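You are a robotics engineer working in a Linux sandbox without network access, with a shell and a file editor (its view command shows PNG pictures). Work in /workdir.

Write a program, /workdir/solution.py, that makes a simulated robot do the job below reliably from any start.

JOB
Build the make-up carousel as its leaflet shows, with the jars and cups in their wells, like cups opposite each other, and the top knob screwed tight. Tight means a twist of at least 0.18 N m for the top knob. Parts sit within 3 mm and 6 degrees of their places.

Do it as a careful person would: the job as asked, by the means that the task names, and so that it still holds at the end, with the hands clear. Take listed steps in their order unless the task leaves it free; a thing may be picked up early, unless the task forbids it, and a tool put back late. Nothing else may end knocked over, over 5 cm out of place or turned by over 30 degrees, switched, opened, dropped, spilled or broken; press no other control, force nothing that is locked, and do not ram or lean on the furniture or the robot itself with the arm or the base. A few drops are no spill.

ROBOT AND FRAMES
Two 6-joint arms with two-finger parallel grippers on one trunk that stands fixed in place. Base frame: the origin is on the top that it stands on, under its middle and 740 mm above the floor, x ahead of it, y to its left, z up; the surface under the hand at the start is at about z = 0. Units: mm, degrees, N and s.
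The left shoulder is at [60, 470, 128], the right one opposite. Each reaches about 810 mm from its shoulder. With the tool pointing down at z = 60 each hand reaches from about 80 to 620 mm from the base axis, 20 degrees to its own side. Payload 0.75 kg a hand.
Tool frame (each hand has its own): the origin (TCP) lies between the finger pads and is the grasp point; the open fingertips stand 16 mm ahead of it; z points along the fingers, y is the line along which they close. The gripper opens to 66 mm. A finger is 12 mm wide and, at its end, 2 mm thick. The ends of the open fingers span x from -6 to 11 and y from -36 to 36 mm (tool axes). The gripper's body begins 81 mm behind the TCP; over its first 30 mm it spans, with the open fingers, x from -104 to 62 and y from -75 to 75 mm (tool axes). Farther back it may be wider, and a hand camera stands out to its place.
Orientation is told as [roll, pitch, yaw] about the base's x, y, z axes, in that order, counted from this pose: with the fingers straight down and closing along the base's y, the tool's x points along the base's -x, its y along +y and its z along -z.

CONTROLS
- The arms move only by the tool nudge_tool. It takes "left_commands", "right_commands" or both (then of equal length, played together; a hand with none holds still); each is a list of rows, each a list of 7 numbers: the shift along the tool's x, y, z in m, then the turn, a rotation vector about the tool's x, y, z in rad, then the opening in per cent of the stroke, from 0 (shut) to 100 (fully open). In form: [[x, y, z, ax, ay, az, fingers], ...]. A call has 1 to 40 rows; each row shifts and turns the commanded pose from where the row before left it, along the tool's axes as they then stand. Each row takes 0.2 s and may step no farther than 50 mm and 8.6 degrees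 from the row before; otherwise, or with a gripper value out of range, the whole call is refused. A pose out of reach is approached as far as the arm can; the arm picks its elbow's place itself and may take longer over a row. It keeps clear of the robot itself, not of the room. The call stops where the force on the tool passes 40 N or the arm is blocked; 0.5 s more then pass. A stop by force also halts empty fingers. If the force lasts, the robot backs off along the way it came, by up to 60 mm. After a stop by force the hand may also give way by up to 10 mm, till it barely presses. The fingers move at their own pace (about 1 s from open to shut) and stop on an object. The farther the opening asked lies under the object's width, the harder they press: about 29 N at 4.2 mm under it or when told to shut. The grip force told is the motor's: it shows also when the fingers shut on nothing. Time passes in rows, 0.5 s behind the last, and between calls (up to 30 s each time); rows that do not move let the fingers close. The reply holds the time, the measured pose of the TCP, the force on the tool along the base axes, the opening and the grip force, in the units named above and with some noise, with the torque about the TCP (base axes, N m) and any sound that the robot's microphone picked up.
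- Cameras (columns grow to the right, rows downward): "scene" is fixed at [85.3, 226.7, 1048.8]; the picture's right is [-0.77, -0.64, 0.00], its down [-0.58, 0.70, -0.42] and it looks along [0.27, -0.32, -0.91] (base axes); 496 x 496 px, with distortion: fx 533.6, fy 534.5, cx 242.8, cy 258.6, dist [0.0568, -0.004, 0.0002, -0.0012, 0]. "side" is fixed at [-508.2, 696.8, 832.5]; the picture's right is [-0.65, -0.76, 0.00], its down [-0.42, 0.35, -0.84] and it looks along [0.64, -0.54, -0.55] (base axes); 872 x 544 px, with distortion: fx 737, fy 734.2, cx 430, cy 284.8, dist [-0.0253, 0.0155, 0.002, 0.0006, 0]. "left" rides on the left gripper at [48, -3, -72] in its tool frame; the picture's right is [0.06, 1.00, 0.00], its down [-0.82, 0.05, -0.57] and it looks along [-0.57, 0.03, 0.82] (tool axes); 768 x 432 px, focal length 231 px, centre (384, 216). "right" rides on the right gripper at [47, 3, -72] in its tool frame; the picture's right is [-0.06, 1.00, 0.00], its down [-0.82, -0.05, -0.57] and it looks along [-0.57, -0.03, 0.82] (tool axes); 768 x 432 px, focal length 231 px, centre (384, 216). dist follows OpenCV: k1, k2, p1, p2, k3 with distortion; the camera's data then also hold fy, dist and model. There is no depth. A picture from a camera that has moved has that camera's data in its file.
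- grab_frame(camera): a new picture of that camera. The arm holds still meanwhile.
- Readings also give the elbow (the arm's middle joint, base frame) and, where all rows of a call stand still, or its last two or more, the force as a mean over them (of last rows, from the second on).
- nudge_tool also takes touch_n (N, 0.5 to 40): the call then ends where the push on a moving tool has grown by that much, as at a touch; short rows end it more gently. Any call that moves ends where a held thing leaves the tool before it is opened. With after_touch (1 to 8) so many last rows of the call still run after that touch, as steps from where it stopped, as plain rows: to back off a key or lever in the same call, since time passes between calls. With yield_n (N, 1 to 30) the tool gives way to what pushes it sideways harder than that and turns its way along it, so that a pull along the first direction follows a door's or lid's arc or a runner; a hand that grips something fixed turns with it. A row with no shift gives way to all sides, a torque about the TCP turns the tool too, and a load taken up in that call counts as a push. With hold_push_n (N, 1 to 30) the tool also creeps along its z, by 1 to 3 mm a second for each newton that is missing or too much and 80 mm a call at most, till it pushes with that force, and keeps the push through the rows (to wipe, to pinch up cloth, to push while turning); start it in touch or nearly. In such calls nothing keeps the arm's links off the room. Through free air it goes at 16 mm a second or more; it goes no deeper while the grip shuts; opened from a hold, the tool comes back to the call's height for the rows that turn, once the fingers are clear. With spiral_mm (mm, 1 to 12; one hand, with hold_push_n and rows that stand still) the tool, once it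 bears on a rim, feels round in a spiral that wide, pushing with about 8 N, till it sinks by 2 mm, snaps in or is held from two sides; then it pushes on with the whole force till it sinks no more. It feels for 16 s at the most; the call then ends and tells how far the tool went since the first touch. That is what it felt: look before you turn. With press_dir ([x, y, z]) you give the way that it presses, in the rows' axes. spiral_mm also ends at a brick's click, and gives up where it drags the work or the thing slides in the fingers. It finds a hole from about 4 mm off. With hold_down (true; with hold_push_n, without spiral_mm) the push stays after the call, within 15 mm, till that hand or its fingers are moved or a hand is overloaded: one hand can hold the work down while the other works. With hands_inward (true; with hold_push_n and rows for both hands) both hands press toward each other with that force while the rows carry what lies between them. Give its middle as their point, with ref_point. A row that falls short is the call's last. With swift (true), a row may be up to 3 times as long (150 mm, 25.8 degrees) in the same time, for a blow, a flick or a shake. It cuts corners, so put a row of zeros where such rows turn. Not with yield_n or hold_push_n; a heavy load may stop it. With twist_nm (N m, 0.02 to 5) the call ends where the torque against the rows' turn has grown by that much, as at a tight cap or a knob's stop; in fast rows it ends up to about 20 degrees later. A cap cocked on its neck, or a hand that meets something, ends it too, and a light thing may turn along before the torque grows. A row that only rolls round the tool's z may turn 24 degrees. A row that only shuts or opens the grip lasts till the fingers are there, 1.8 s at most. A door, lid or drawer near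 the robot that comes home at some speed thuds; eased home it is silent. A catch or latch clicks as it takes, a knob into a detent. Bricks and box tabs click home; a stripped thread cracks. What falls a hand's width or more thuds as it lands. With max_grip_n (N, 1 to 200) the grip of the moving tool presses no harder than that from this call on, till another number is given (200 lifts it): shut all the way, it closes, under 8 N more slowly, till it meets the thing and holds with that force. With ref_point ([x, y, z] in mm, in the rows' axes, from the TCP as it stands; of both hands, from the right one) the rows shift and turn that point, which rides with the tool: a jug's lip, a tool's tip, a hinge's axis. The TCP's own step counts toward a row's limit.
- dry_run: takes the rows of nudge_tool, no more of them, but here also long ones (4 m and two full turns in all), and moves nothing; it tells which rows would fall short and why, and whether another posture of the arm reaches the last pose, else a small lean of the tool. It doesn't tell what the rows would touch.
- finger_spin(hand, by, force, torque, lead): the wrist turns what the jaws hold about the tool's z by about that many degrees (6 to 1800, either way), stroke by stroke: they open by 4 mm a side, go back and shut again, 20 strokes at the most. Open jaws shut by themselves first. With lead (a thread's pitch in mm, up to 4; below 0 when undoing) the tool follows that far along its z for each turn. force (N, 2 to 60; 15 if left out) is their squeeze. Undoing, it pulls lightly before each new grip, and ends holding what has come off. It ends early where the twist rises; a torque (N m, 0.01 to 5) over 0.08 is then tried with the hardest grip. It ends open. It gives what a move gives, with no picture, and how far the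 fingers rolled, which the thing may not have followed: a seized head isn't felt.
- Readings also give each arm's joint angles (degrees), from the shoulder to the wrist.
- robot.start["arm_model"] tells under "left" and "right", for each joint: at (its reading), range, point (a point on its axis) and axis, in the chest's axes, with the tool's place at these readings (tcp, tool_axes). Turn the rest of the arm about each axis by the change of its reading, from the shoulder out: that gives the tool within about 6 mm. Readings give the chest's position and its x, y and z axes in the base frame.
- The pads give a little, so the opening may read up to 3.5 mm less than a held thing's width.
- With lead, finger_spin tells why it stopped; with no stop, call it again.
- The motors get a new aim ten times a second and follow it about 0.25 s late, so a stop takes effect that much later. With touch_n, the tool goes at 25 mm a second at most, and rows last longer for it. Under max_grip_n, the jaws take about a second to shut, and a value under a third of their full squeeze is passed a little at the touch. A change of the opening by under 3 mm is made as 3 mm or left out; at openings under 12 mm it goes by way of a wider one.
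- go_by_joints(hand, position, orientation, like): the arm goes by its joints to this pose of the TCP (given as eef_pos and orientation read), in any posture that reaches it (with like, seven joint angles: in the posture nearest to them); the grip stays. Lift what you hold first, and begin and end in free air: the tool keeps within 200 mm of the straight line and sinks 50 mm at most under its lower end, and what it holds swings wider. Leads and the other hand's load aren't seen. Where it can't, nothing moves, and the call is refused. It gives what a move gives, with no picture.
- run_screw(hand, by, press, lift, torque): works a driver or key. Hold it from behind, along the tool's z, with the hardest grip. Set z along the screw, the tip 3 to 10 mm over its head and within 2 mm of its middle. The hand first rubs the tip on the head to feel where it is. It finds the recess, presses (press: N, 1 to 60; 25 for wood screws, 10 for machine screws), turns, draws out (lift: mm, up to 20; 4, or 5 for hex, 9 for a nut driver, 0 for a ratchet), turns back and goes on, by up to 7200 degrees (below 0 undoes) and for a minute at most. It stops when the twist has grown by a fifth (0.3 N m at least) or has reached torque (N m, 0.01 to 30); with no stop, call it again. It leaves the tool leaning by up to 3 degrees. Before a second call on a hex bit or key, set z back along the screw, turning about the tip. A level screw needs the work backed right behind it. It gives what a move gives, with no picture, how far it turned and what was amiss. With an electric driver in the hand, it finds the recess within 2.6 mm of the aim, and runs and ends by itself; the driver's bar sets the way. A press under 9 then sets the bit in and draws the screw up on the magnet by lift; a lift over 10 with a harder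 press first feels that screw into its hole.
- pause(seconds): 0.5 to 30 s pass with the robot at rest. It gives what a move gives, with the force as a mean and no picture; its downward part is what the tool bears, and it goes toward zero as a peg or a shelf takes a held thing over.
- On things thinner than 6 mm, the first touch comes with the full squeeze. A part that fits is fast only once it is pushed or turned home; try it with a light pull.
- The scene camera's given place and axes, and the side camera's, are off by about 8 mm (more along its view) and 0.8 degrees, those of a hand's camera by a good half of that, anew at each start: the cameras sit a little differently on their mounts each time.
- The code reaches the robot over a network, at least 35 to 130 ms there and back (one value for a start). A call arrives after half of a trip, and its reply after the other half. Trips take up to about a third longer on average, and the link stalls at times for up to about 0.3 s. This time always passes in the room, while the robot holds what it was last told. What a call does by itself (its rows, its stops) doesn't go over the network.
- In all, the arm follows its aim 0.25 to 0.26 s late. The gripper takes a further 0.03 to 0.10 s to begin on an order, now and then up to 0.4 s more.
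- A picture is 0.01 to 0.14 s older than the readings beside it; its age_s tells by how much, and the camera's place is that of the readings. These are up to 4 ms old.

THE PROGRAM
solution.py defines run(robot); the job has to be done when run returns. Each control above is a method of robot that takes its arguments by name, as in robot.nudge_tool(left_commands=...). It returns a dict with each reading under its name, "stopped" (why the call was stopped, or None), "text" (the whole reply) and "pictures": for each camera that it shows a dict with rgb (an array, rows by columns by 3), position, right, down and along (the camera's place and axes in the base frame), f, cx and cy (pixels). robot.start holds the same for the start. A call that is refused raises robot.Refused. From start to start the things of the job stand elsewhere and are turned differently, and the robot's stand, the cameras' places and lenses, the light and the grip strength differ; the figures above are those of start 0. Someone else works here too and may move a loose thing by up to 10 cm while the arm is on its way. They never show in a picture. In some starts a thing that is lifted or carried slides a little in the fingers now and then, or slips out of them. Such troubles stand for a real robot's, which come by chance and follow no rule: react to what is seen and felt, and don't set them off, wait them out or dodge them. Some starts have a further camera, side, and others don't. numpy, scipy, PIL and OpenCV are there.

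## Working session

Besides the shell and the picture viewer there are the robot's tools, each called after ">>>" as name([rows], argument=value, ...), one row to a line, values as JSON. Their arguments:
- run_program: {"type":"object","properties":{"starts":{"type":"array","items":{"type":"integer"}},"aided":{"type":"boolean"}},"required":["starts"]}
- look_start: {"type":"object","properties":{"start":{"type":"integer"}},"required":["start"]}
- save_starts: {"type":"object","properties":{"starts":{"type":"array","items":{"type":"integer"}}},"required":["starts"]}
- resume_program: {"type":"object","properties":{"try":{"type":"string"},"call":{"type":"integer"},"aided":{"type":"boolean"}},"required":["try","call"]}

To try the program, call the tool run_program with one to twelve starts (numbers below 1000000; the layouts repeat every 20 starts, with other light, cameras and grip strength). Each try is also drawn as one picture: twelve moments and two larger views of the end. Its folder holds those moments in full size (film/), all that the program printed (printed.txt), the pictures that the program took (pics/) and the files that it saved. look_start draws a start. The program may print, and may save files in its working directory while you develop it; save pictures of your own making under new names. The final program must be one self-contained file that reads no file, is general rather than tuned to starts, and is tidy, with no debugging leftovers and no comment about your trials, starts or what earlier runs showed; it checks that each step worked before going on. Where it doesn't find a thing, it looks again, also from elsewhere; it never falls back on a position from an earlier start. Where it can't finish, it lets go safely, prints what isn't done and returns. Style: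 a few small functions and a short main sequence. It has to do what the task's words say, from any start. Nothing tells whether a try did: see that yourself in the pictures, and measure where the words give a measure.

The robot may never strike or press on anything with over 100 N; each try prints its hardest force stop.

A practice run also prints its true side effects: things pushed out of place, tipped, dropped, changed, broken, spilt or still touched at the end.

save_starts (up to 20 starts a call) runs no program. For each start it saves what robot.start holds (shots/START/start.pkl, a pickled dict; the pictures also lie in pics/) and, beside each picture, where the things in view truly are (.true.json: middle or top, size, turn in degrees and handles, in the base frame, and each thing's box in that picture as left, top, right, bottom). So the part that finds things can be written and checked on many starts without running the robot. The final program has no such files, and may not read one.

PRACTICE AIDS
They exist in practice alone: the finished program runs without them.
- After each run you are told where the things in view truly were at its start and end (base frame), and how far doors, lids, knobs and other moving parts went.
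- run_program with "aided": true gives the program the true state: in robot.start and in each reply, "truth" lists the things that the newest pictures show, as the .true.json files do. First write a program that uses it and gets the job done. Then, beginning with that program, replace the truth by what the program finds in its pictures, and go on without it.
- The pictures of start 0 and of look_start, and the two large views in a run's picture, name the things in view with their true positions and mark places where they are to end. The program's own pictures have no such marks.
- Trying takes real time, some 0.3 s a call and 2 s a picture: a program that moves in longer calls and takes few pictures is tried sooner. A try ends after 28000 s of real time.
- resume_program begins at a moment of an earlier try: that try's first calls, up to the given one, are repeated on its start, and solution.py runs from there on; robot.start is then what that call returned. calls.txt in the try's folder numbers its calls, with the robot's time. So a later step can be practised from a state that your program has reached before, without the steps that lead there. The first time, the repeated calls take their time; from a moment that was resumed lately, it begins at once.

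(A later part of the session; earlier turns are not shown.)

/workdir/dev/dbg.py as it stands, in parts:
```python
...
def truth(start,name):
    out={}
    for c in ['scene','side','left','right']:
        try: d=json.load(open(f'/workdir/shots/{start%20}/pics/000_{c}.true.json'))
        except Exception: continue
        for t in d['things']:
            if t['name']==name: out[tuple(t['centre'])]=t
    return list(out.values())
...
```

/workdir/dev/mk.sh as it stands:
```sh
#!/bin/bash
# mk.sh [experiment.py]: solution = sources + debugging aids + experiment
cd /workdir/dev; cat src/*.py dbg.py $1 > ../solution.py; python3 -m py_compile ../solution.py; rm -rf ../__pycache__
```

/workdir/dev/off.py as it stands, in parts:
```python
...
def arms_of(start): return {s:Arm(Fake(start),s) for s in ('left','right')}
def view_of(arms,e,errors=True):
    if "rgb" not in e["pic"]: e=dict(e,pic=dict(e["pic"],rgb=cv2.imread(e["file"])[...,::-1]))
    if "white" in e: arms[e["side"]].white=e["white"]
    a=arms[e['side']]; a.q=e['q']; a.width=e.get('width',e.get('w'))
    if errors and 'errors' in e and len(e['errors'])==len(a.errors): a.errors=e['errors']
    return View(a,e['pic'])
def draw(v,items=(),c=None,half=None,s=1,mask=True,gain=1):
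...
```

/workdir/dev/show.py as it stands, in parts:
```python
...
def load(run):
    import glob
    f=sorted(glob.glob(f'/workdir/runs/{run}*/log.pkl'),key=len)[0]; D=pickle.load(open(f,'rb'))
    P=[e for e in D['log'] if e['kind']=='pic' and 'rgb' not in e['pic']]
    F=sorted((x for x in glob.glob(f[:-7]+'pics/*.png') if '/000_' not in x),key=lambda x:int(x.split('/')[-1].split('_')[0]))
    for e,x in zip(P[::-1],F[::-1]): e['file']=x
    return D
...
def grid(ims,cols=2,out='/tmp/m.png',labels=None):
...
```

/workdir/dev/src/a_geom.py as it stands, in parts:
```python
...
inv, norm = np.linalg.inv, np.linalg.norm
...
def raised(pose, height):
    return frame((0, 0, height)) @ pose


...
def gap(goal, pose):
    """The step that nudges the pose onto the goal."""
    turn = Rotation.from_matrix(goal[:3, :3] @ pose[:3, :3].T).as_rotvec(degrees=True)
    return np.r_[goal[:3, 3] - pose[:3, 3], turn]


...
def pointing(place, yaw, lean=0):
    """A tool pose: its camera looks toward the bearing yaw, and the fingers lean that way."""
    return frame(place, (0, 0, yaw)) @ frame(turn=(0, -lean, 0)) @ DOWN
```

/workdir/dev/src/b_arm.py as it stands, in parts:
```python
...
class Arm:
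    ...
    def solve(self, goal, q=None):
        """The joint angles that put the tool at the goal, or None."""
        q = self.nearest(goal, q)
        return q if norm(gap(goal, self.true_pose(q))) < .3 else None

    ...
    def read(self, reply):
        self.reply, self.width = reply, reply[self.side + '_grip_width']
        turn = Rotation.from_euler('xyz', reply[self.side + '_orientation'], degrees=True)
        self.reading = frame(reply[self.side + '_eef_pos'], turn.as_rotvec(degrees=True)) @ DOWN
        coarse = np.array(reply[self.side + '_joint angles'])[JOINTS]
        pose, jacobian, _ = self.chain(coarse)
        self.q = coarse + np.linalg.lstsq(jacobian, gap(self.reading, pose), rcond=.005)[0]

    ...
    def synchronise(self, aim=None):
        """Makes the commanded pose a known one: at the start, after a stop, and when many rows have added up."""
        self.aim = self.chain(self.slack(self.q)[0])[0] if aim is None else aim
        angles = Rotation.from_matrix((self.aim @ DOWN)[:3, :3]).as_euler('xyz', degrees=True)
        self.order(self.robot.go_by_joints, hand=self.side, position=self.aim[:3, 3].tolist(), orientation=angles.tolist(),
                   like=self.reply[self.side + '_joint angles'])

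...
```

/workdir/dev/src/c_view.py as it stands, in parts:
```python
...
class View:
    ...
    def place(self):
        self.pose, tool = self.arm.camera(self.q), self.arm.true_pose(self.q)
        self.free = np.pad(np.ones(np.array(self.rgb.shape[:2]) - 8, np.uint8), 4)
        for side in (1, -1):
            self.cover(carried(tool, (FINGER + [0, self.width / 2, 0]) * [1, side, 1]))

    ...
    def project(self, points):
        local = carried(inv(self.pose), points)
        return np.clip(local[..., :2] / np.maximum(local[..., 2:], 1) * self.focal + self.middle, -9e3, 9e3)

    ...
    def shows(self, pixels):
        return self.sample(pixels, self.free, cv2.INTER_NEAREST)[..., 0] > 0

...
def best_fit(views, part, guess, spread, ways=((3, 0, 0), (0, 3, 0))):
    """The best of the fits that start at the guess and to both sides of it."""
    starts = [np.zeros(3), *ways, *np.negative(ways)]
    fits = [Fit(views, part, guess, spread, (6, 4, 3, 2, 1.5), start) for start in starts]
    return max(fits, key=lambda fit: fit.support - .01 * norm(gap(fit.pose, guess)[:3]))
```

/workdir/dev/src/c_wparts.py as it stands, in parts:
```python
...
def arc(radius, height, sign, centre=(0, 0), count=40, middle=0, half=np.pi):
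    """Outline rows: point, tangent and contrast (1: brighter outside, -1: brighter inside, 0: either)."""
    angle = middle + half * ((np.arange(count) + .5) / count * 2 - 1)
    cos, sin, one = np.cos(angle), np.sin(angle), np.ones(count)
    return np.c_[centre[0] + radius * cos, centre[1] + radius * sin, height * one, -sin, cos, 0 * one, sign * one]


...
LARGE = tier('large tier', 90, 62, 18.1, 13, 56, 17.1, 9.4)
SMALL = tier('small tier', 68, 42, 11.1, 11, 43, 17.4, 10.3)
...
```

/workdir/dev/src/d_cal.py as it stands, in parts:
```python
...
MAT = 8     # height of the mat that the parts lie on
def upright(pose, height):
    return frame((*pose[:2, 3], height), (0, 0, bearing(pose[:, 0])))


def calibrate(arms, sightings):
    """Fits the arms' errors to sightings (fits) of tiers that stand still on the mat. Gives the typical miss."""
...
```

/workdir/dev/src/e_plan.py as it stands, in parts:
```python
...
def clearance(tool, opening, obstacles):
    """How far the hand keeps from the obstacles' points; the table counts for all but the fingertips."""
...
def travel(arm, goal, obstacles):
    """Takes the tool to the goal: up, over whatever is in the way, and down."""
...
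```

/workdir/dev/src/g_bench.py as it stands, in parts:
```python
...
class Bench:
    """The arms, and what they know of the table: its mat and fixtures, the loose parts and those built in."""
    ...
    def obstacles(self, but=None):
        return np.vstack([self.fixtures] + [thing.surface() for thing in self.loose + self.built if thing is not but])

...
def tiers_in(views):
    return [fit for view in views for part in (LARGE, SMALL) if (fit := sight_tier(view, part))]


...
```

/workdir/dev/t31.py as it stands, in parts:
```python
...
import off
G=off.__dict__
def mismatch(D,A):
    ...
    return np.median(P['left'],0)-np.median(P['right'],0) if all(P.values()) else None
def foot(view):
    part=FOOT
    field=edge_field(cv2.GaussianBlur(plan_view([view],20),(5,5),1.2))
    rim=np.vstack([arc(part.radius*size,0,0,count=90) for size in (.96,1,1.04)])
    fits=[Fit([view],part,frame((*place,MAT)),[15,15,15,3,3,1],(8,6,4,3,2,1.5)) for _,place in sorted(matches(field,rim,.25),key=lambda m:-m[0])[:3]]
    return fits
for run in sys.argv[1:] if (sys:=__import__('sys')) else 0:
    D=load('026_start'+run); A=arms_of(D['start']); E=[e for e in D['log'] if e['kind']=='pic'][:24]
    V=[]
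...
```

View /tmp/m.png

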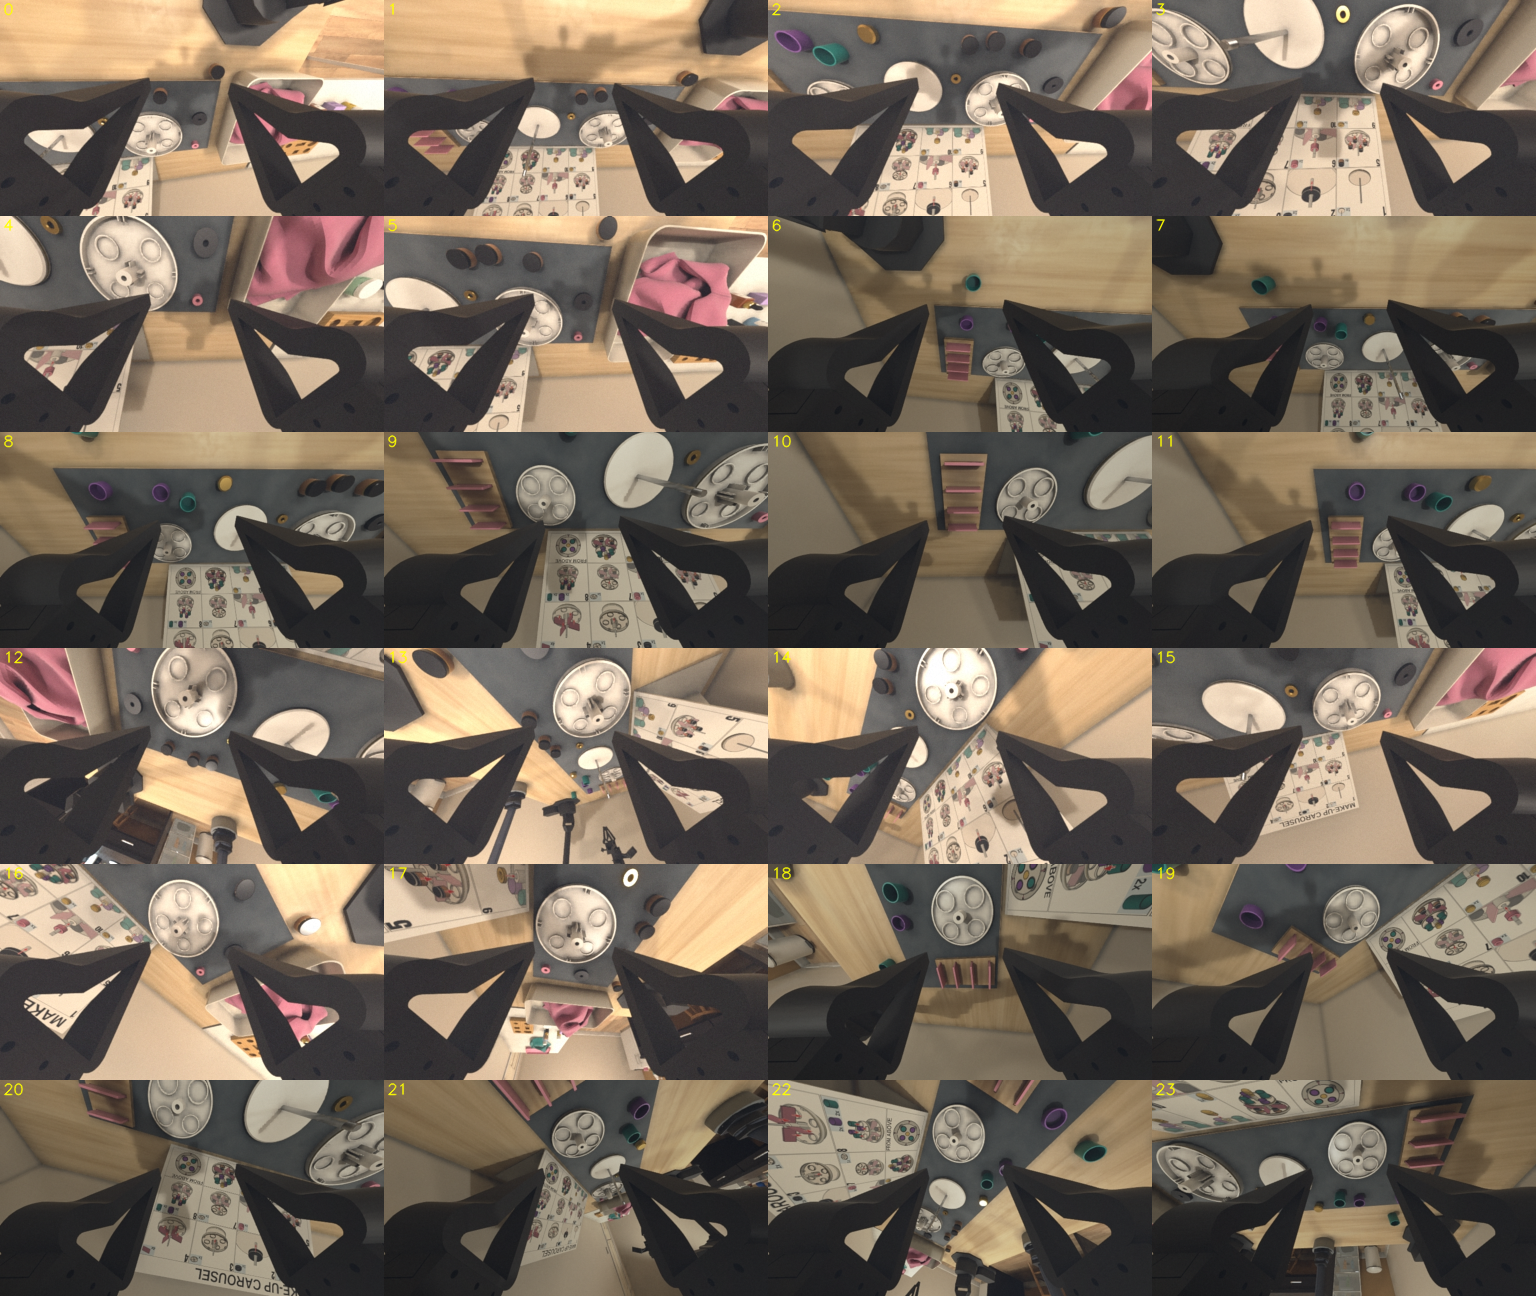

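```bash
cd /workdir/dev; cat > t32.py <<'E'
import sys
from off import *
import off
off.__dict__['say']=lambda *a:None
exec(open('t31.py').read().split('def foot')[0].split('G=off.__dict__')[1])
for run in sys.argv[1:]:
    D=load('026_start'+run); A=arms_of(D['start']); E=[e for e in D['log'] if e['kind']=='pic'][:24]
    V=[]
    for e in E: e=dict(e); e.pop('white'); V.append(view_of(A,e,False))
    S=tiers_in(V); calibrate(list(A.values()),S)
    def rep(S): 
        P={f.part:f.pose for f in S}
        return ' '.join('%s%s%d'%(s[0],p.name[0],sum(f.view.arm.side==s and f.part is p for f in S)) for s in A for p in (LARGE,SMALL))+' '+str([np.round(P[p][:2,3]-truth(int(run),p.name)[0]['centre'][:2],1).tolist() for p in (LARGE,SMALL)])+str(mismatch(D,A))
    print(run,rep(S))
    t=time.time(); poses={f.part:upright(f.pose,MAT) for f in S}
    for v in V: v.place()
    F=[best_fit([v],p,T,[8,8,2,.7,.7,2],((6,0,0),(0,6,0),(0,12,0))) for v in V for p,T in poses.items()]
    S=[f for f in F if f.support>.55 and f.seen>.45]
    m=calibrate(list(A.values()),S); print('  ',rep(S),round(m,2),round(time.time()-t),[round(f.support,2) for f in F if f.seen>.45 and (f.view.arm.side=='left')==(f.part is SMALL)])
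E
python3 t32.py 14 17 4 8 22 19 27 11 | sed 's/np.float64//g'
```

```text
14 ll10 ls0 rl0 rs10 [[2.7, -8.1], [5.9, 6.9]]None
   ll11 ls0 rl2 rs10 [[7.8, -0.6], [7.6, 0.8]]None 0.57 4 [(0.27), (0.91), (0.49), (0.71)]
17 ll11 ls0 rl0 rs11 [[-1.8, 9.7], [-4.3, 4.3]]None
   ll12 ls2 rl4 rs11 [[-6.3, 4.1], [-3.2, 5.5]]None 0.88 5 [(0.89), (0.81), (0.51), (0.67), (0.78), (0.53), (0.57), (0.78)]
4 ll10 ls1 rl0 rs11 [[-3.1, -0.6], [-2.4, 1.0]][-0.7 -2.5]
   ll12 ls3 rl4 rs10 [[-2.7, 0.6], [-1.9, 1.3]][-0.3 -2.6] 0.73 5 [(0.9), (0.82), (0.72), (0.85), (0.85), (0.66), (0.76)]
8 ll11 ls1 rl1 rs11 [[-0.4, 4.7], [4.4, 5.6]][-0.2 -2. ]
   ll11 ls3 rl2 rs12 [[0.2, 6.1], [4.4, 5.5]][-0.4 -2. ] 0.4 5 [(0.92), (0.91), (0.74), (0.84), (0.83)]
22 ll9 ls0 rl0 rs11 [[0.1, 5.9], [6.6, 2.4]][-2.1  1.5]
   ll12 ls3 rl3 rs11 [[0.6, 5.5], [5.0, 6.1]][ 0.4 -2.1] 0.49 5 [(0.87), (0.82), (0.6), (0.81), (0.72), (0.79)]
19 ll10 ls0 rl1 rs10 [[-2.3, 2.2], [1.1, 5.1]][-1.4 -1. ]
   ll10 ls1 rl2 rs11 [[-3.1, 4.2], [1.3, 5.3]][-0.5 -2.5] 0.62 5 [(0.89), (0.77), (0.73)]
27 ll11 ls1 rl0 rs11 [[2.7, -4.8], [-0.7, -4.9]][-1.5 -1.6]
   ll11 ls2 rl3 rs11 [[2.3, -6.2], [-0.9, -4.0]][-0.9 -1.5] 0.62 5 [(0.93), (0.76), (0.7), (0.52), (0.58), (0.78)]
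11 ll11 ls1 rl0 rs11 [[0.3, -3.0], [-1.4, -1.7]][-0.9 -1.2]
   ll12 ls1 rl4 rs11 [[0.3, -4.0], [-0.9, -1.4]][-0.9 -2.2] 0.75 5 [(0.87), (0.8), (0.47), (0.79), (0.56), (0.6)]
```

```bash
cd /workdir/dev; cat > e30.py <<'E'
def run(robot):
    b=Bench(robot); arm=b.arms[0]; out=[]
    travel(arm,pointing((250,400,200),-80,10),b.obstacles()); arm.synchronise(arm.aim)
    def probe(goal):
        rows=[]; aim=arm.aim
        for g in (raised(goal,80),goal):
            s=gap(inv(aim)@g,np.eye(4)); rows.append([*(s[:3]/1000).tolist(),*np.radians(s[3:]).tolist(),85.]); aim=g
        return robot.dry_run(left_commands=rows)
    r=probe(pointing((203,411,20),-80,24)); print({k:v for k,v in r.items() if k!='pictures'})
    r=probe(pointing((260,411,20),-80,24)); print(r['text'])
    rng=np.random.default_rng(0)
    while len(out)<260:
        a=np.radians(rng.uniform(-100,0)); d=rng.uniform(140,260)
        g=pointing((60+d*np.cos(a),470+d*np.sin(a),rng.uniform(12,60)),rng.uniform(-180,180),rng.choice([0,12,-12,24,-24,45,-45]))
        q=arm.solve(g)
        if q is None or abs(q[5])>150: continue
        out.append((g,q,probe(g)['text']))
    pickle.dump(out,open('probe.pkl','wb'))
E
./mk.sh e30.py
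```

```text
(no output)
```

>>> run_program(starts=[33])

```text
start 33: the program ran to its end; ended at 27 s after 268 calls; force stops 0; side effects: none; picture: runs/027_start33/film.png
truly, at the start (base frame, mm): carousel foot middle [390.0, 15.0, 91.0], turned -90.0 degrees; bearing ring middle [380.0, 387.0, 13.0], turned 110.0 degrees; spacer sleeve middle [440.0, 390.0, 16.0], turned -90.0 degrees; collar middle [282.0, 15.0, 13.0], turned 60.0 degrees; large tier middle [425.0, 240.0, 39.0], turned -90.0 degrees; small tier middle [418.0, -184.0, 29.0], turned -150.0 degrees; divider middle [365.0, -335.0, 31.0], turned -90.0 degrees; powder jar middle [280.0, 145.0, 23.0], turned -90.0 degrees; tall cup middle [290.0, -115.0, 27.0], turned -90.0 degrees; divider middle [410.0, -335.0, 31.0], turned -90.0 degrees; powder jar middle [280.0, 210.0, 23.0], turned -90.0 degrees; low cup middle [277.0, -197.0, 21.0], turned 136.0 degrees; divider middle [455.0, -335.0, 31.0], turned -90.0 degrees; powder jar middle [296.0, 264.0, 23.0], turned -162.0 degrees; tall cup middle [230.0, -362.0, 23.0], turned -100.0 degrees; divider middle [500.0, -335.0, 31.0], turned -90.0 degrees
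truly, at the end (base frame, mm): carousel foot middle [390.0, 15.0, 91.0], turned -90.0 degrees; bearing ring middle [380.0, 387.0, 13.0], turned 110.0 degrees; spacer sleeve middle [440.0, 390.0, 16.0], turned -90.0 degrees; collar middle [282.0, 15.0, 13.0], turned 60.0 degrees; large tier middle [425.0, 240.0, 39.0], turned -90.0 degrees; small tier middle [418.0, -184.0, 29.0], turned -150.0 degrees; divider middle [365.0, -335.0, 31.0], turned -90.0 degrees; powder jar middle [280.0, 145.0, 23.0], turned -90.0 degrees; tall cup middle [290.0, -115.0, 27.0], turned -90.0 degrees; divider middle [410.0, -335.0, 31.0], turned -90.0 degrees; powder jar middle [280.0, 210.0, 23.0], turned -90.0 degrees; low cup middle [277.0, -197.0, 21.0], turned 136.0 degrees; divider middle [455.0, -335.0, 31.0], turned -90.0 degrees; powder jar middle [296.0, 264.0, 23.0], turned -162.0 degrees; tall cup middle [230.0, -362.0, 23.0], turned -100.0 degrees; divider middle [500.0, -335.0, 31.0], turned -90.0 degrees
{'stopped': None, 'text': "left hand would fall short: row 2 (row 2: the arm would meet the robot's body; short by 72.0 mm and 0.0 degrees; no clear posture reaches the last pose from here)", 'left hand would fall short': "row 2 (row 2: the arm would meet the robot's body; short by 72.0 mm and 0.0 degrees; no clear posture reaches the last pose from here)"}
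every row is in reach
```

```bash
cd /workdir/dev; cat > t33.py <<'E'
from off import *
import re,collections
P=pickle.load(open('../runs/027_start33/probe.pkl','rb')); a=arms_of(pickle.load(open('/workdir/shots/13/start.pkl','rb')))['left']
print(collections.Counter(re.sub(r'[\d.]+','#',t)[:150] for _,_,t in P).most_common(8))
bad=np.array(['no clear posture' in t or 'row 2' in t for _,_,t in P])
def rob(r,top,plate=110): return np.vstack([arc(plate if z<20 else r,z,0,(60,470),96) for z in range(10,top,8)])[:,:3]
for r,top in ((72,170),(72,100),(72,70),(60,170),(90,170),(90,100),(90,70),(100,70),(110,70),(110,50),(100,100),(100,170)):
    c=np.array([clearance(g,56,rob(r,top)) if 1 else 0 for g,_,_ in P]); 
    e=[((c[bad]>t).sum()+(c[~bad]<=t).sum(),t) for t in range(-20,30)]; print(r,top,min(e),'max c of bad',np.sort(c[bad])[-4:],'good under that',(c[~bad]<=c[bad].max()).sum(),(~bad).sum())
c=np.array([clearance(g,56,rob(72,170)) for g,_,_ in P])
for i in np.argsort(-c*bad)[:16]: g,q,t=P[i]; print(round(c[i]),q,g[:3,3],round(norm(g[:2,3]-(60,470))),t[40:130])
E
python3 t33.py
```

```text
[('every row is in reach', 211), ("left hand would fall short: row # (row #: the arm would meet the robot's body; short by # mm and # degrees; no clear posture reaches the last pose fro", 30), ('left hand would fall short: row #, # (row #: joint # at its end (# is at the shoulder); short by # mm and # degrees; another posture of the arm reache', 10), ('left hand would fall short: row #, # (row #: joint # at its end (# is at the shoulder); short by # mm and # degrees; no clear posture reaches the last', 5), ("left hand would fall short: row # (row #: the arm would meet the robot's body; short by # mm and # degrees; another posture of the arm reaches the las", 2), ("left hand would fall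 short: row #, # (row #: the arm would meet the robot's body; short by # mm and # degrees; no clear posture reaches the last pose ", 2)]
72 170 (np.int64(29), 6) max c of bad [14.7 15.1 22.1 23.9] good under that 115 221
72 100 (np.int64(30), -6) max c of bad [18.6 19.3 22.1 24.1] good under that 109 221
72 70 (np.int64(32), -6) max c of bad [19.6 24.  24.1 24.5] good under that 109 221
60 170 (np.int64(32), -7) max c of bad [20.3 21.6 24.  24.1] good under that 107 221
90 170 (np.int64(15), 2) max c of bad [ 4.1  7.5 10.3 10.7] good under that 54 221
90 100 (np.int64(19), 2) max c of bad [10.3 13.2 14.7 17.5] good under that 86 221
90 70 (np.int64(27), 6) max c of bad [17.5 19.3 24.  24.5] good under that 115 221
100 70 (np.int64(21), 4) max c of bad [11.9 14.6 15.7 18.4] good under that 86 221
110 70 (np.int64(18), 3) max c of bad [6.4 7.6 9.3 9.4] good under that 30 221
110 50 (np.int64(27), 5) max c of bad [16.5 20.3 21.9 22.6] good under that 110 221
100 100 (np.int64(17), -6) max c of bad [ 6.7  7.8 10.3 10.6] good under that 50 221
100 170 (np.int64(9), -6) max c of bad [-3.7 -0.9  3.5 10.3] good under that 71 221
24 [  52.6  -21.5  157.6  -35.3   33.5 -100.5] [234.6 346.5  30.4] 214 : the arm would meet the robot's body; short by 4.0 mm and 0.0 degrees; another posture of
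22 [ 21.  -20.  153.2  30.3  53.5  64.5] [184.1 336.   42.6] 183 : the arm would meet the robot's body; short by 13.0 mm and 0.0 degrees; no clear posture 
15 [ -34.8   -6.9  157.    53.5   58.3 -145.5] [250.8 436.3  31.5] 194 : the arm would meet the robot's body; short by 17.0 mm and 0.0 degrees; no clear posture 
15 [ 27.2 -22.3 152.3   0.   50.  128.9] [212.3 391.6  35.6] 171 w 1: joint 6 at its end (1 is at the shoulder); short by 32.0 mm and 60.0 degrees; no clea
14 [ 32.6 -17.1 148.8   9.3  57.8  35.3] [181.  360.4  37.2] 163 : the arm would meet the robot's body; short by 13.0 mm and 0.0 degrees; no clear posture 
13 [  40.8  -24.9  152.7   -0.    52.1 -134.2] [184.9 362.4  41.3] 165 : the arm would meet the robot's body; short by 15.0 mm and 0.0 degrees; no clear posture 
12 [  -5.4   -9.9  155.7   45.7   64.7 -145.3] [190.7 352.4  44.3] 176 : the arm would meet the robot's body; short by 36.0 mm and 0.0 degrees; no clear posture 
11 [ 25.  -24.6 150.4  -7.5  64.4 -30.7] [195.3 433.1  54.7] 140 : the arm would meet the robot's body; short by 48.0 mm and 0.0 degrees; no clear posture 
11 [ 13.9 -19.1 154.2   0.1  44.9  75. ] [224.7 429.2  18.8] 170 : the arm would meet the robot's body; short by 36.0 mm and 0.0 degrees; no clear posture 
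11 [128.7  -7.9 160.8 -67.4  49.9 143.4] [ 69.1 256.2  25. ] 214 : the arm would meet the robot's body; short by 14.0 mm and 0.0 degrees; no clear posture 
10 [  10.3   -0.1  151.    47.7   61.2 -149.5] [183.1 316.1  24.4] 197 : the arm would meet the robot's body; short by 22.0 mm and 0.0 degrees; no clear posture 
10 [  59.6  -25.5  157.4  -13.2   40.3 -125.6] [175.  331.9  28.7] 180 : the arm would meet the robot's body; short by 8.0 mm and 0.0 degrees; another posture of
9 [ 81.2 -18.9 156.2  17.7  42.8 -96.9] [ 44.9 298.7  15.2] 172 : the arm would meet the robot's body; short by 40.0 mm and 0.0 degrees; no clear posture 
9 [  7.8 -17.6 155.3  17.6  43.  -99.9] [223.1 406.   14.7] 175 : the arm would meet the robot's body; short by 40.0 mm and 0.0 degrees; no clear posture 
8 [117.  -10.7 160.6 -61.9  53.3 -38.8] [118.5 273.9  33.3] 205 : the arm would meet the robot's body; short by 7.0 mm and 0.0 degrees; no clear posture r
8 [ -0.7 -12.8 158.   50.8  61.7  38.7] [187.3 335.3  46.2] 185 : the arm would meet the robot's body; short by 26.0 mm and 0.0 degrees; no clear posture 
```

```bash
cd /workdir/dev; cat >> t33.py <<'E'
bad=np.array(["robot's body" in t for _,_,t in P]); Q=np.array([q for _,q,_ in P])
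print('----'); 
c=np.array([clearance(g,56,rob(95,170)) for g,_,_ in P])
for lo in range(125,165,5):
    m=(Q[:,2]>=lo)&(Q[:,2]<lo+5); print(lo,m.sum(),bad[m].sum(),np.sort(c[m&bad]).round()[-5:])
g=pointing((209,416,30),-80,24); print(a.solve(g),clearance(g,56,rob(95,170)))
E
python3 t33.py | sed -n '/----/,$p'
```

```text
----
125 10 0 []
130 19 0 []
135 24 0 []
140 46 0 []
145 60 1 [8.]
150 44 11 [-5. -5. -3. -1. 10.]
155 21 11 [-11.  -8.  -4.  -4.   3.]
160 9 5 [-21. -14. -13.  -6.  -1.]
[ -10.8  -25.4  160.3   32.    50.1 -112.8] -13.927145551605065
```

```bash
cd /workdir/dev; cat > sub.py <<'E'
def sub(f,a,b):
    f='/workdir/dev/'+f; s=open(f).read(); assert s.count(a)==1,(f,a,s.count(a)); open(f,'w').write(s.replace(a,b))
def between(f,a,z,b):
    f='/workdir/dev/'+f; s=open(f).read(); assert s.count(a)==1,(f,a,s.count(a)); i=s.index(a); j=s.index(z,i+1) if z else len(s); open(f,'w').write(s[:i]+b+s[j:])
E
python3 - <<'E'
from off import *
D=load('026_start10'); A=arms_of(D['start']); E=[e for e in D['log'] if e['kind']=='pic' and 419<e['call']<457]
V=[view_of(A,e) for e in E]; ims=[]
for v in V:
    p=np.array([268,400,37.]); u=v.project(p)
    if v.arm.side=='left' and v.shows(u[None])[0]: ims.append(draw(v,[],p,45,4,mask=False))
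grid(ims,6)
E
```

```text
(no output)
```

View /tmp/m.png

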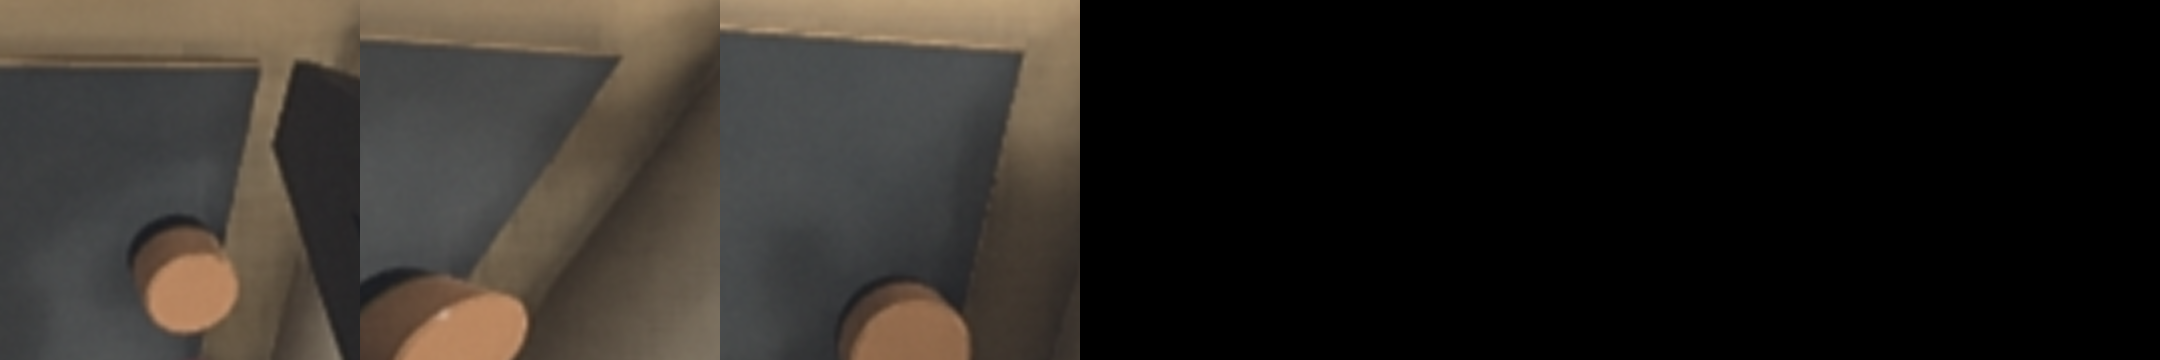

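```bash
cd /workdir/dev; wc -l src/*.py; cat src/a_geom.py src/b_arm.py
```

```text
   71 src/a_geom.py
  195 src/b_arm.py
  106 src/c_view.py
  152 src/c_wparts.py
   40 src/d_cal.py
   82 src/e_plan.py
  114 src/f_find.py
  145 src/g_bench.py
  134 src/h_handle.py
  265 src/i_job.py
 1304 total
"""Builds the make-up carousel with two arms and their hand cameras. Units: mm, degrees, N."""
import contextlib
import itertools
import warnings

import cv2
import numpy as np
from scipy.ndimage import maximum_filter, maximum_filter1d
from scipy.signal import fftconvolve
from scipy.spatial import KDTree
from scipy.spatial.transform import Rotation

inv, norm = np.linalg.inv, np.linalg.norm


class Trouble(Exception):
    """A step did not work out."""


# ---------------------------------------------------------------- poses (4 x 4 matrices)

def frame(place=(0, 0, 0), turn=(0, 0, 0), axes=None):
    """A pose at a place, turned by a rotation vector or so as to have the given axes."""
    pose = np.eye(4)
    turn = np.radians(np.array(turn, float)) if axes is None else Rotation.from_matrix(np.transpose(axes)).as_rotvec()
    pose[:3, :3], pose[:3, 3] = cv2.Rodrigues(turn)[0], place
    return pose


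def spin(angle):
    return frame(turn=(0, 0, angle))


def raised(pose, height):
    return frame((0, 0, height)) @ pose


def nudged(pose, step):
    """The pose shifted and turned about its own origin, along the base's axes."""
    return frame(pose[:3, 3] + step[:3], step[3:]) @ frame(-pose[:3, 3]) @ pose


def gap(goal, pose):
    """The step that nudges the pose onto the goal."""
    turn = Rotation.from_matrix(goal[:3, :3] @ pose[:3, :3].T).as_rotvec(degrees=True)
    return np.r_[goal[:3, 3] - pose[:3, 3], turn]


def carried(pose, points):
    return np.asarray(points, float) @ pose[:3, :3].T + pose[:3, 3]


def bearing(vector):
    return np.degrees(np.arctan2(vector[1], vector[0]))


def wrapped(angle, period=360):
    return (angle + period / 2) % period - period / 2


def tilt(pose):
    return np.degrees(np.arccos(np.clip(pose[2, 2], -1, 1)))


DOWN = frame(turn=(0, 180, 0))


def pointing(place, yaw, lean=0):
    """A tool pose: its camera looks toward the bearing yaw, and the fingers lean that way."""
    return frame(place, (0, 0, yaw)) @ frame(turn=(0, -lean, 0)) @ DOWN



# ---------------------------------------------------------------- an arm

JOINTS = [0, 1, 3, 4, 5, 6]
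STIFFNESS = np.radians([43, 265, 227, 78, 37, 10])      # N m a degree
FRICTION = np.array([.1, .15, .38, .15, .18, .16])      # degrees by which an unloaded joint trails
BACKMOST = -26      # the shoulder's least angle: the elbow stays over the robot's own stand, off any wall
# What is learnt of an arm: joint offsets (6), the pose of its base (6) and that of its camera (6).
ERROR_SPREAD = np.array([1, .6, .6, 2.5, 2.5, 2.5, 4, 4, 2, .4, .4, .1, 4, 4, 8, .4, .4, .4])


class Arm:
    def __init__(self, robot, side):
        self.robot, self.side = robot, side
        start, model = robot.start, robot.start['arm_model'][side]
        chest = frame(start['chest position'], axes=start['chest axes'])
        self.zero = np.array(model['at'])[JOINTS]
        self.limits = np.array(model['range'])[JOINTS].T + [[4], [-4]]
        self.limits[1, 4] -= 9      # a wrist bent to its limit is not where it reads
        self.pivots = carried(chest, np.array(model['point'])[JOINTS])
        self.axes = np.array(model['axis'])[JOINTS] @ chest[:3, :3].T
        self.axes /= norm(self.axes, axis=1, keepdims=True)
        self.tool = chest @ frame(model['tcp'], axes=model['tool_axes'])
        self.errors, self.bias, self.opening = np.zeros(len(ERROR_SPREAD)), np.zeros(6), 66
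        self.white = np.zeros(2)        # its camera's colour cast
        self.press = 0                  # the force with which it is to bear down
        self.read(start)
        self.hold(None)
        self.mount = inv(self.reading) @ camera_pose(start['pictures'][side])
        self.synchronise()

    def chain(self, q):
        """The tool's pose, its Jacobian (per degree) and the joints' places at these joint angles."""
        pose, axes, pivots = np.eye(4), np.zeros((6, 3)), np.zeros((6, 3))
        for j, angle in enumerate(q - self.zero):
            axes[j], pivots[j] = pose[:3, :3] @ self.axes[j], carried(pose, self.pivots[j])
            link = frame(turn=self.axes[j] * angle)
            link[:3, 3] = self.pivots[j] - link[:3, :3] @ self.pivots[j]
            pose = pose @ link
        pose = pose @ self.tool
        return pose, np.vstack([np.radians(np.cross(axes, pose[:3, 3] - pivots).T), axes.T]), pivots

    def true_pose(self, q, errors=None):
        """Where the tool really is when the motors read q."""
        errors = self.errors if errors is None else errors
        return frame(self.pivots[0] + errors[6:9], errors[9:12]) @ frame(-self.pivots[0]) @ self.chain(q + errors[:6])[0]

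    def camera(self, q, errors=None):
        errors = self.errors if errors is None else errors
        return self.true_pose(q, errors) @ self.mount @ frame(errors[12:15], errors[15:])

    def nearest(self, goal, q=None):
        """The joint angles that bring the tool nearest to the goal; its place counts before its direction."""
        if q is None:
            waist = bearing(goal[:3, 3] - self.pivots[0]) - bearing(self.pivots[4] - self.pivots[0])
            q = np.array([self.zero[0] + wrapped(waist) * self.axes[0, 2], 10, 70, 0, 90, 0])
            pose, jacobian, _ = self.chain(q)
            q[5] = gap(goal, pose)[3:] @ jacobian[3:, 5]
        weight = np.array([1, 1, 1, .4, .4, .4])
        for _ in range(15):
            error, jacobian = gap(goal, self.true_pose(q)) * weight, self.chain(q)[1] * weight[:, None]
            for _ in range(2):
                step = np.linalg.solve(jacobian.T @ jacobian + .002 * np.eye(6), jacobian.T @ error)
                jacobian *= (q != np.where(step > 0, self.limits[1], self.limits[0]))
            if abs(step).max() < .005:
                break
            q = np.clip(q + step * min(1, 25 / abs(step).max()), *self.limits)
        return q

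    def solve(self, goal, q=None):
        """The joint angles that put the tool at the goal, or None."""
        q = self.nearest(goal, q)
        return q if norm(gap(goal, self.true_pose(q))) < .3 else None

    def order(self, control, **details):
        try:
            self.read(control(**details))
        except self.robot.Refused as refusal:
            raise Trouble(f'the {self.side} arm refused: {refusal}') from None

    def read(self, reply):
        self.reply, self.width = reply, reply[self.side + '_grip_width']
        turn = Rotation.from_euler('xyz', reply[self.side + '_orientation'], degrees=True)
        self.reading = frame(reply[self.side + '_eef_pos'], turn.as_rotvec(degrees=True)) @ DOWN
        coarse = np.array(reply[self.side + '_joint angles'])[JOINTS]
        pose, jacobian, _ = self.chain(coarse)
        self.q = coarse + np.linalg.lstsq(jacobian, gap(self.reading, pose), rcond=.005)[0]

    @property
    def pose(self):
        return self.true_pose(self.q)

    def hold(self, thing):
        """Notes the part in the hand, its pose in the tool's frame and where it came from.
        Stretched out under a heavy one, the shoulder is too weak to rise, so it is not asked to."""
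        self.part, self.held, self.source = (thing.part, inv(self.pose) @ thing.pose, thing.pose) if thing else (None,) * 3
        self.limits[0, 1] = BACKMOST
        if thing:
            self.held[1, 3] -= carried(self.held, (0, 0, self.part.grip))[1]     # the fingers centre it
            if (self.q - self.slack(self.q)[0])[1] * STIFFNESS[1] > 8:
                self.limits[0, 1] = self.q[1]

    def slack(self, q):
        """The command that holds the joints at q, and how far it may stray before they move."""
        pose, jacobian, pivots = self.chain(q)
        tcp, shoulder, elbow, wrist = pose[:3, 3], pivots[1], pivots[2], pivots[4]
        sink = np.c_[jacobian[4], -jacobian[3], np.zeros(6)] / 1000
        weights = ((8, (shoulder + elbow) / 2, 1), (5.5, (elbow + wrist) / 2, 2),
                   (6.2, .55 * wrist + .45 * tcp, 5), ((self.part.weight if self.part else 0) - self.press, tcp, 5))
        sag = sum(w * ((at - pivots) * sink).sum(1) * (np.arange(6) <= last) for w, at, last in weights) / STIFFNESS
        return q - sag - self.bias, FRICTION + abs(sag) * [0, .5, 0, 0, 0, 0]

    def synchronise(self, aim=None):
        """Makes the commanded pose a known one: at the start, after a stop, and when many rows have added up."""
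        self.aim = self.chain(self.slack(self.q)[0])[0] if aim is None else aim
        angles = Rotation.from_matrix((self.aim @ DOWN)[:3, :3]).as_euler('xyz', degrees=True)
        self.order(self.robot.go_by_joints, hand=self.side, position=self.aim[:3, 3].tolist(), orientation=angles.tolist(),
                   like=self.reply[self.side + '_joint angles'])

    def play(self, commands, **options):
        """Sends joint commands, one a row."""
        rows = []
        for q in commands:
            aim = self.chain(q)[0]
            step = gap(inv(self.aim) @ aim, np.eye(4))
            rows.append([*(step[:3] / 1000).tolist(), *np.radians(step[3:]).tolist(), float(min(self.opening / .66, 100))])
            self.aim = aim
        for first in range(0, len(rows), 40):
            self.order(self.robot.nudge_tool, **{self.side + '_commands': rows[first:first + 40]}, **options)
            if self.reply['stopped']:
                reason = self.reply['stopped']
                self.synchronise()
                raise Trouble(f'the {self.side} arm was stopped: {reason}')

    def line(self, goal, pace):
        """Postures, a pace apart, that take the tool in a straight line to the goal."""
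        end, origin = self.nearest(goal), self.pose[:3, 3]
        count = int(max(norm(goal[:3, 3] - origin) / pace, abs(end - self.q).max() / 8)) + 1
        postures = []
        for share in np.arange(1, count + 1) / count:
            blend = self.q + share * (end - self.q)
            way = self.true_pose(blend)
            way[:3, 3] = origin + share * (goal[:3, 3] - origin)
            postures.append(self.nearest(way, blend))
        return postures

    def follow(self, postures, dwell=3):
        """Goes through the postures, leading each joint by its friction."""
        commands = []
        for first, last in zip([self.q] + postures, postures):
            step = gap(self.chain(last)[0], self.chain(first)[0])
            count = int(max(norm(step[:3]) / 33, norm(step[3:]) / 6, abs(last - first).max() / 9)) + 1
            for q in np.linspace(first, last, count + 1)[1:]:
                middle, band = self.slack(q)
                commands.append(middle + band * np.clip((last - first) / .1, -1, 1))
        self.play(commands + commands[-1:] * dwell + [middle])

    def move(self, goal, pace=30):
        self.follow(self.line(goal, pace))

    def arrive(self, goal):
        """Ends a free move at the goal, and learns from it how far the joints rest off their aim."""
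        self.synchronise(self.aim)
        self.move(goal, 20)
        self.bias += .25 * np.clip(self.q - self.nearest(goal), -.4, .4)

    def settle(self, goal, within):
        """Goes to the goal, then shakes waist and wrist free of their friction till the load is right over its place."""
        self.move(goal, 6)
        point, free = self.held if self.part else frame(PAD), [0, 4]
        aim, trim = self.nearest(goal), 0
        for attempt in range(6):
            miss = (goal @ point - self.pose @ point)[:2, 3]
            if norm(miss) < within:
                break
            levers = [(self.true_pose(self.q + change) @ point - self.pose @ point)[:2, 3] for change in np.eye(6)[free]]
            step = np.linalg.solve(np.transpose(levers), miss)
            trim += .35 * step * (attempt > 0)
            aim[free] = self.q[free] + step + trim
            middle, band = self.slack(aim)
            swing = np.zeros(6)
            swing[free] = band[free] * np.sign(step)
            self.play([middle + swing * size for size in (4, -3.2, 2.5, -2, 1.6, -1.3, 1, 0)])

    def grip(self, opening, force=200):
        """Sets the fingers to an opening in mm, pressing no harder than the force."""
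        self.opening = opening
        self.play([self.slack(self.q)[0]] * 7, max_grip_n=force)

    def grips(self, part):
        return max(part.width - 4, 1.2) < self.width < part.width + 1.5

    def look(self):
        return View(self, self.robot.grab_frame(camera=self.side)['pictures'][self.side])
```

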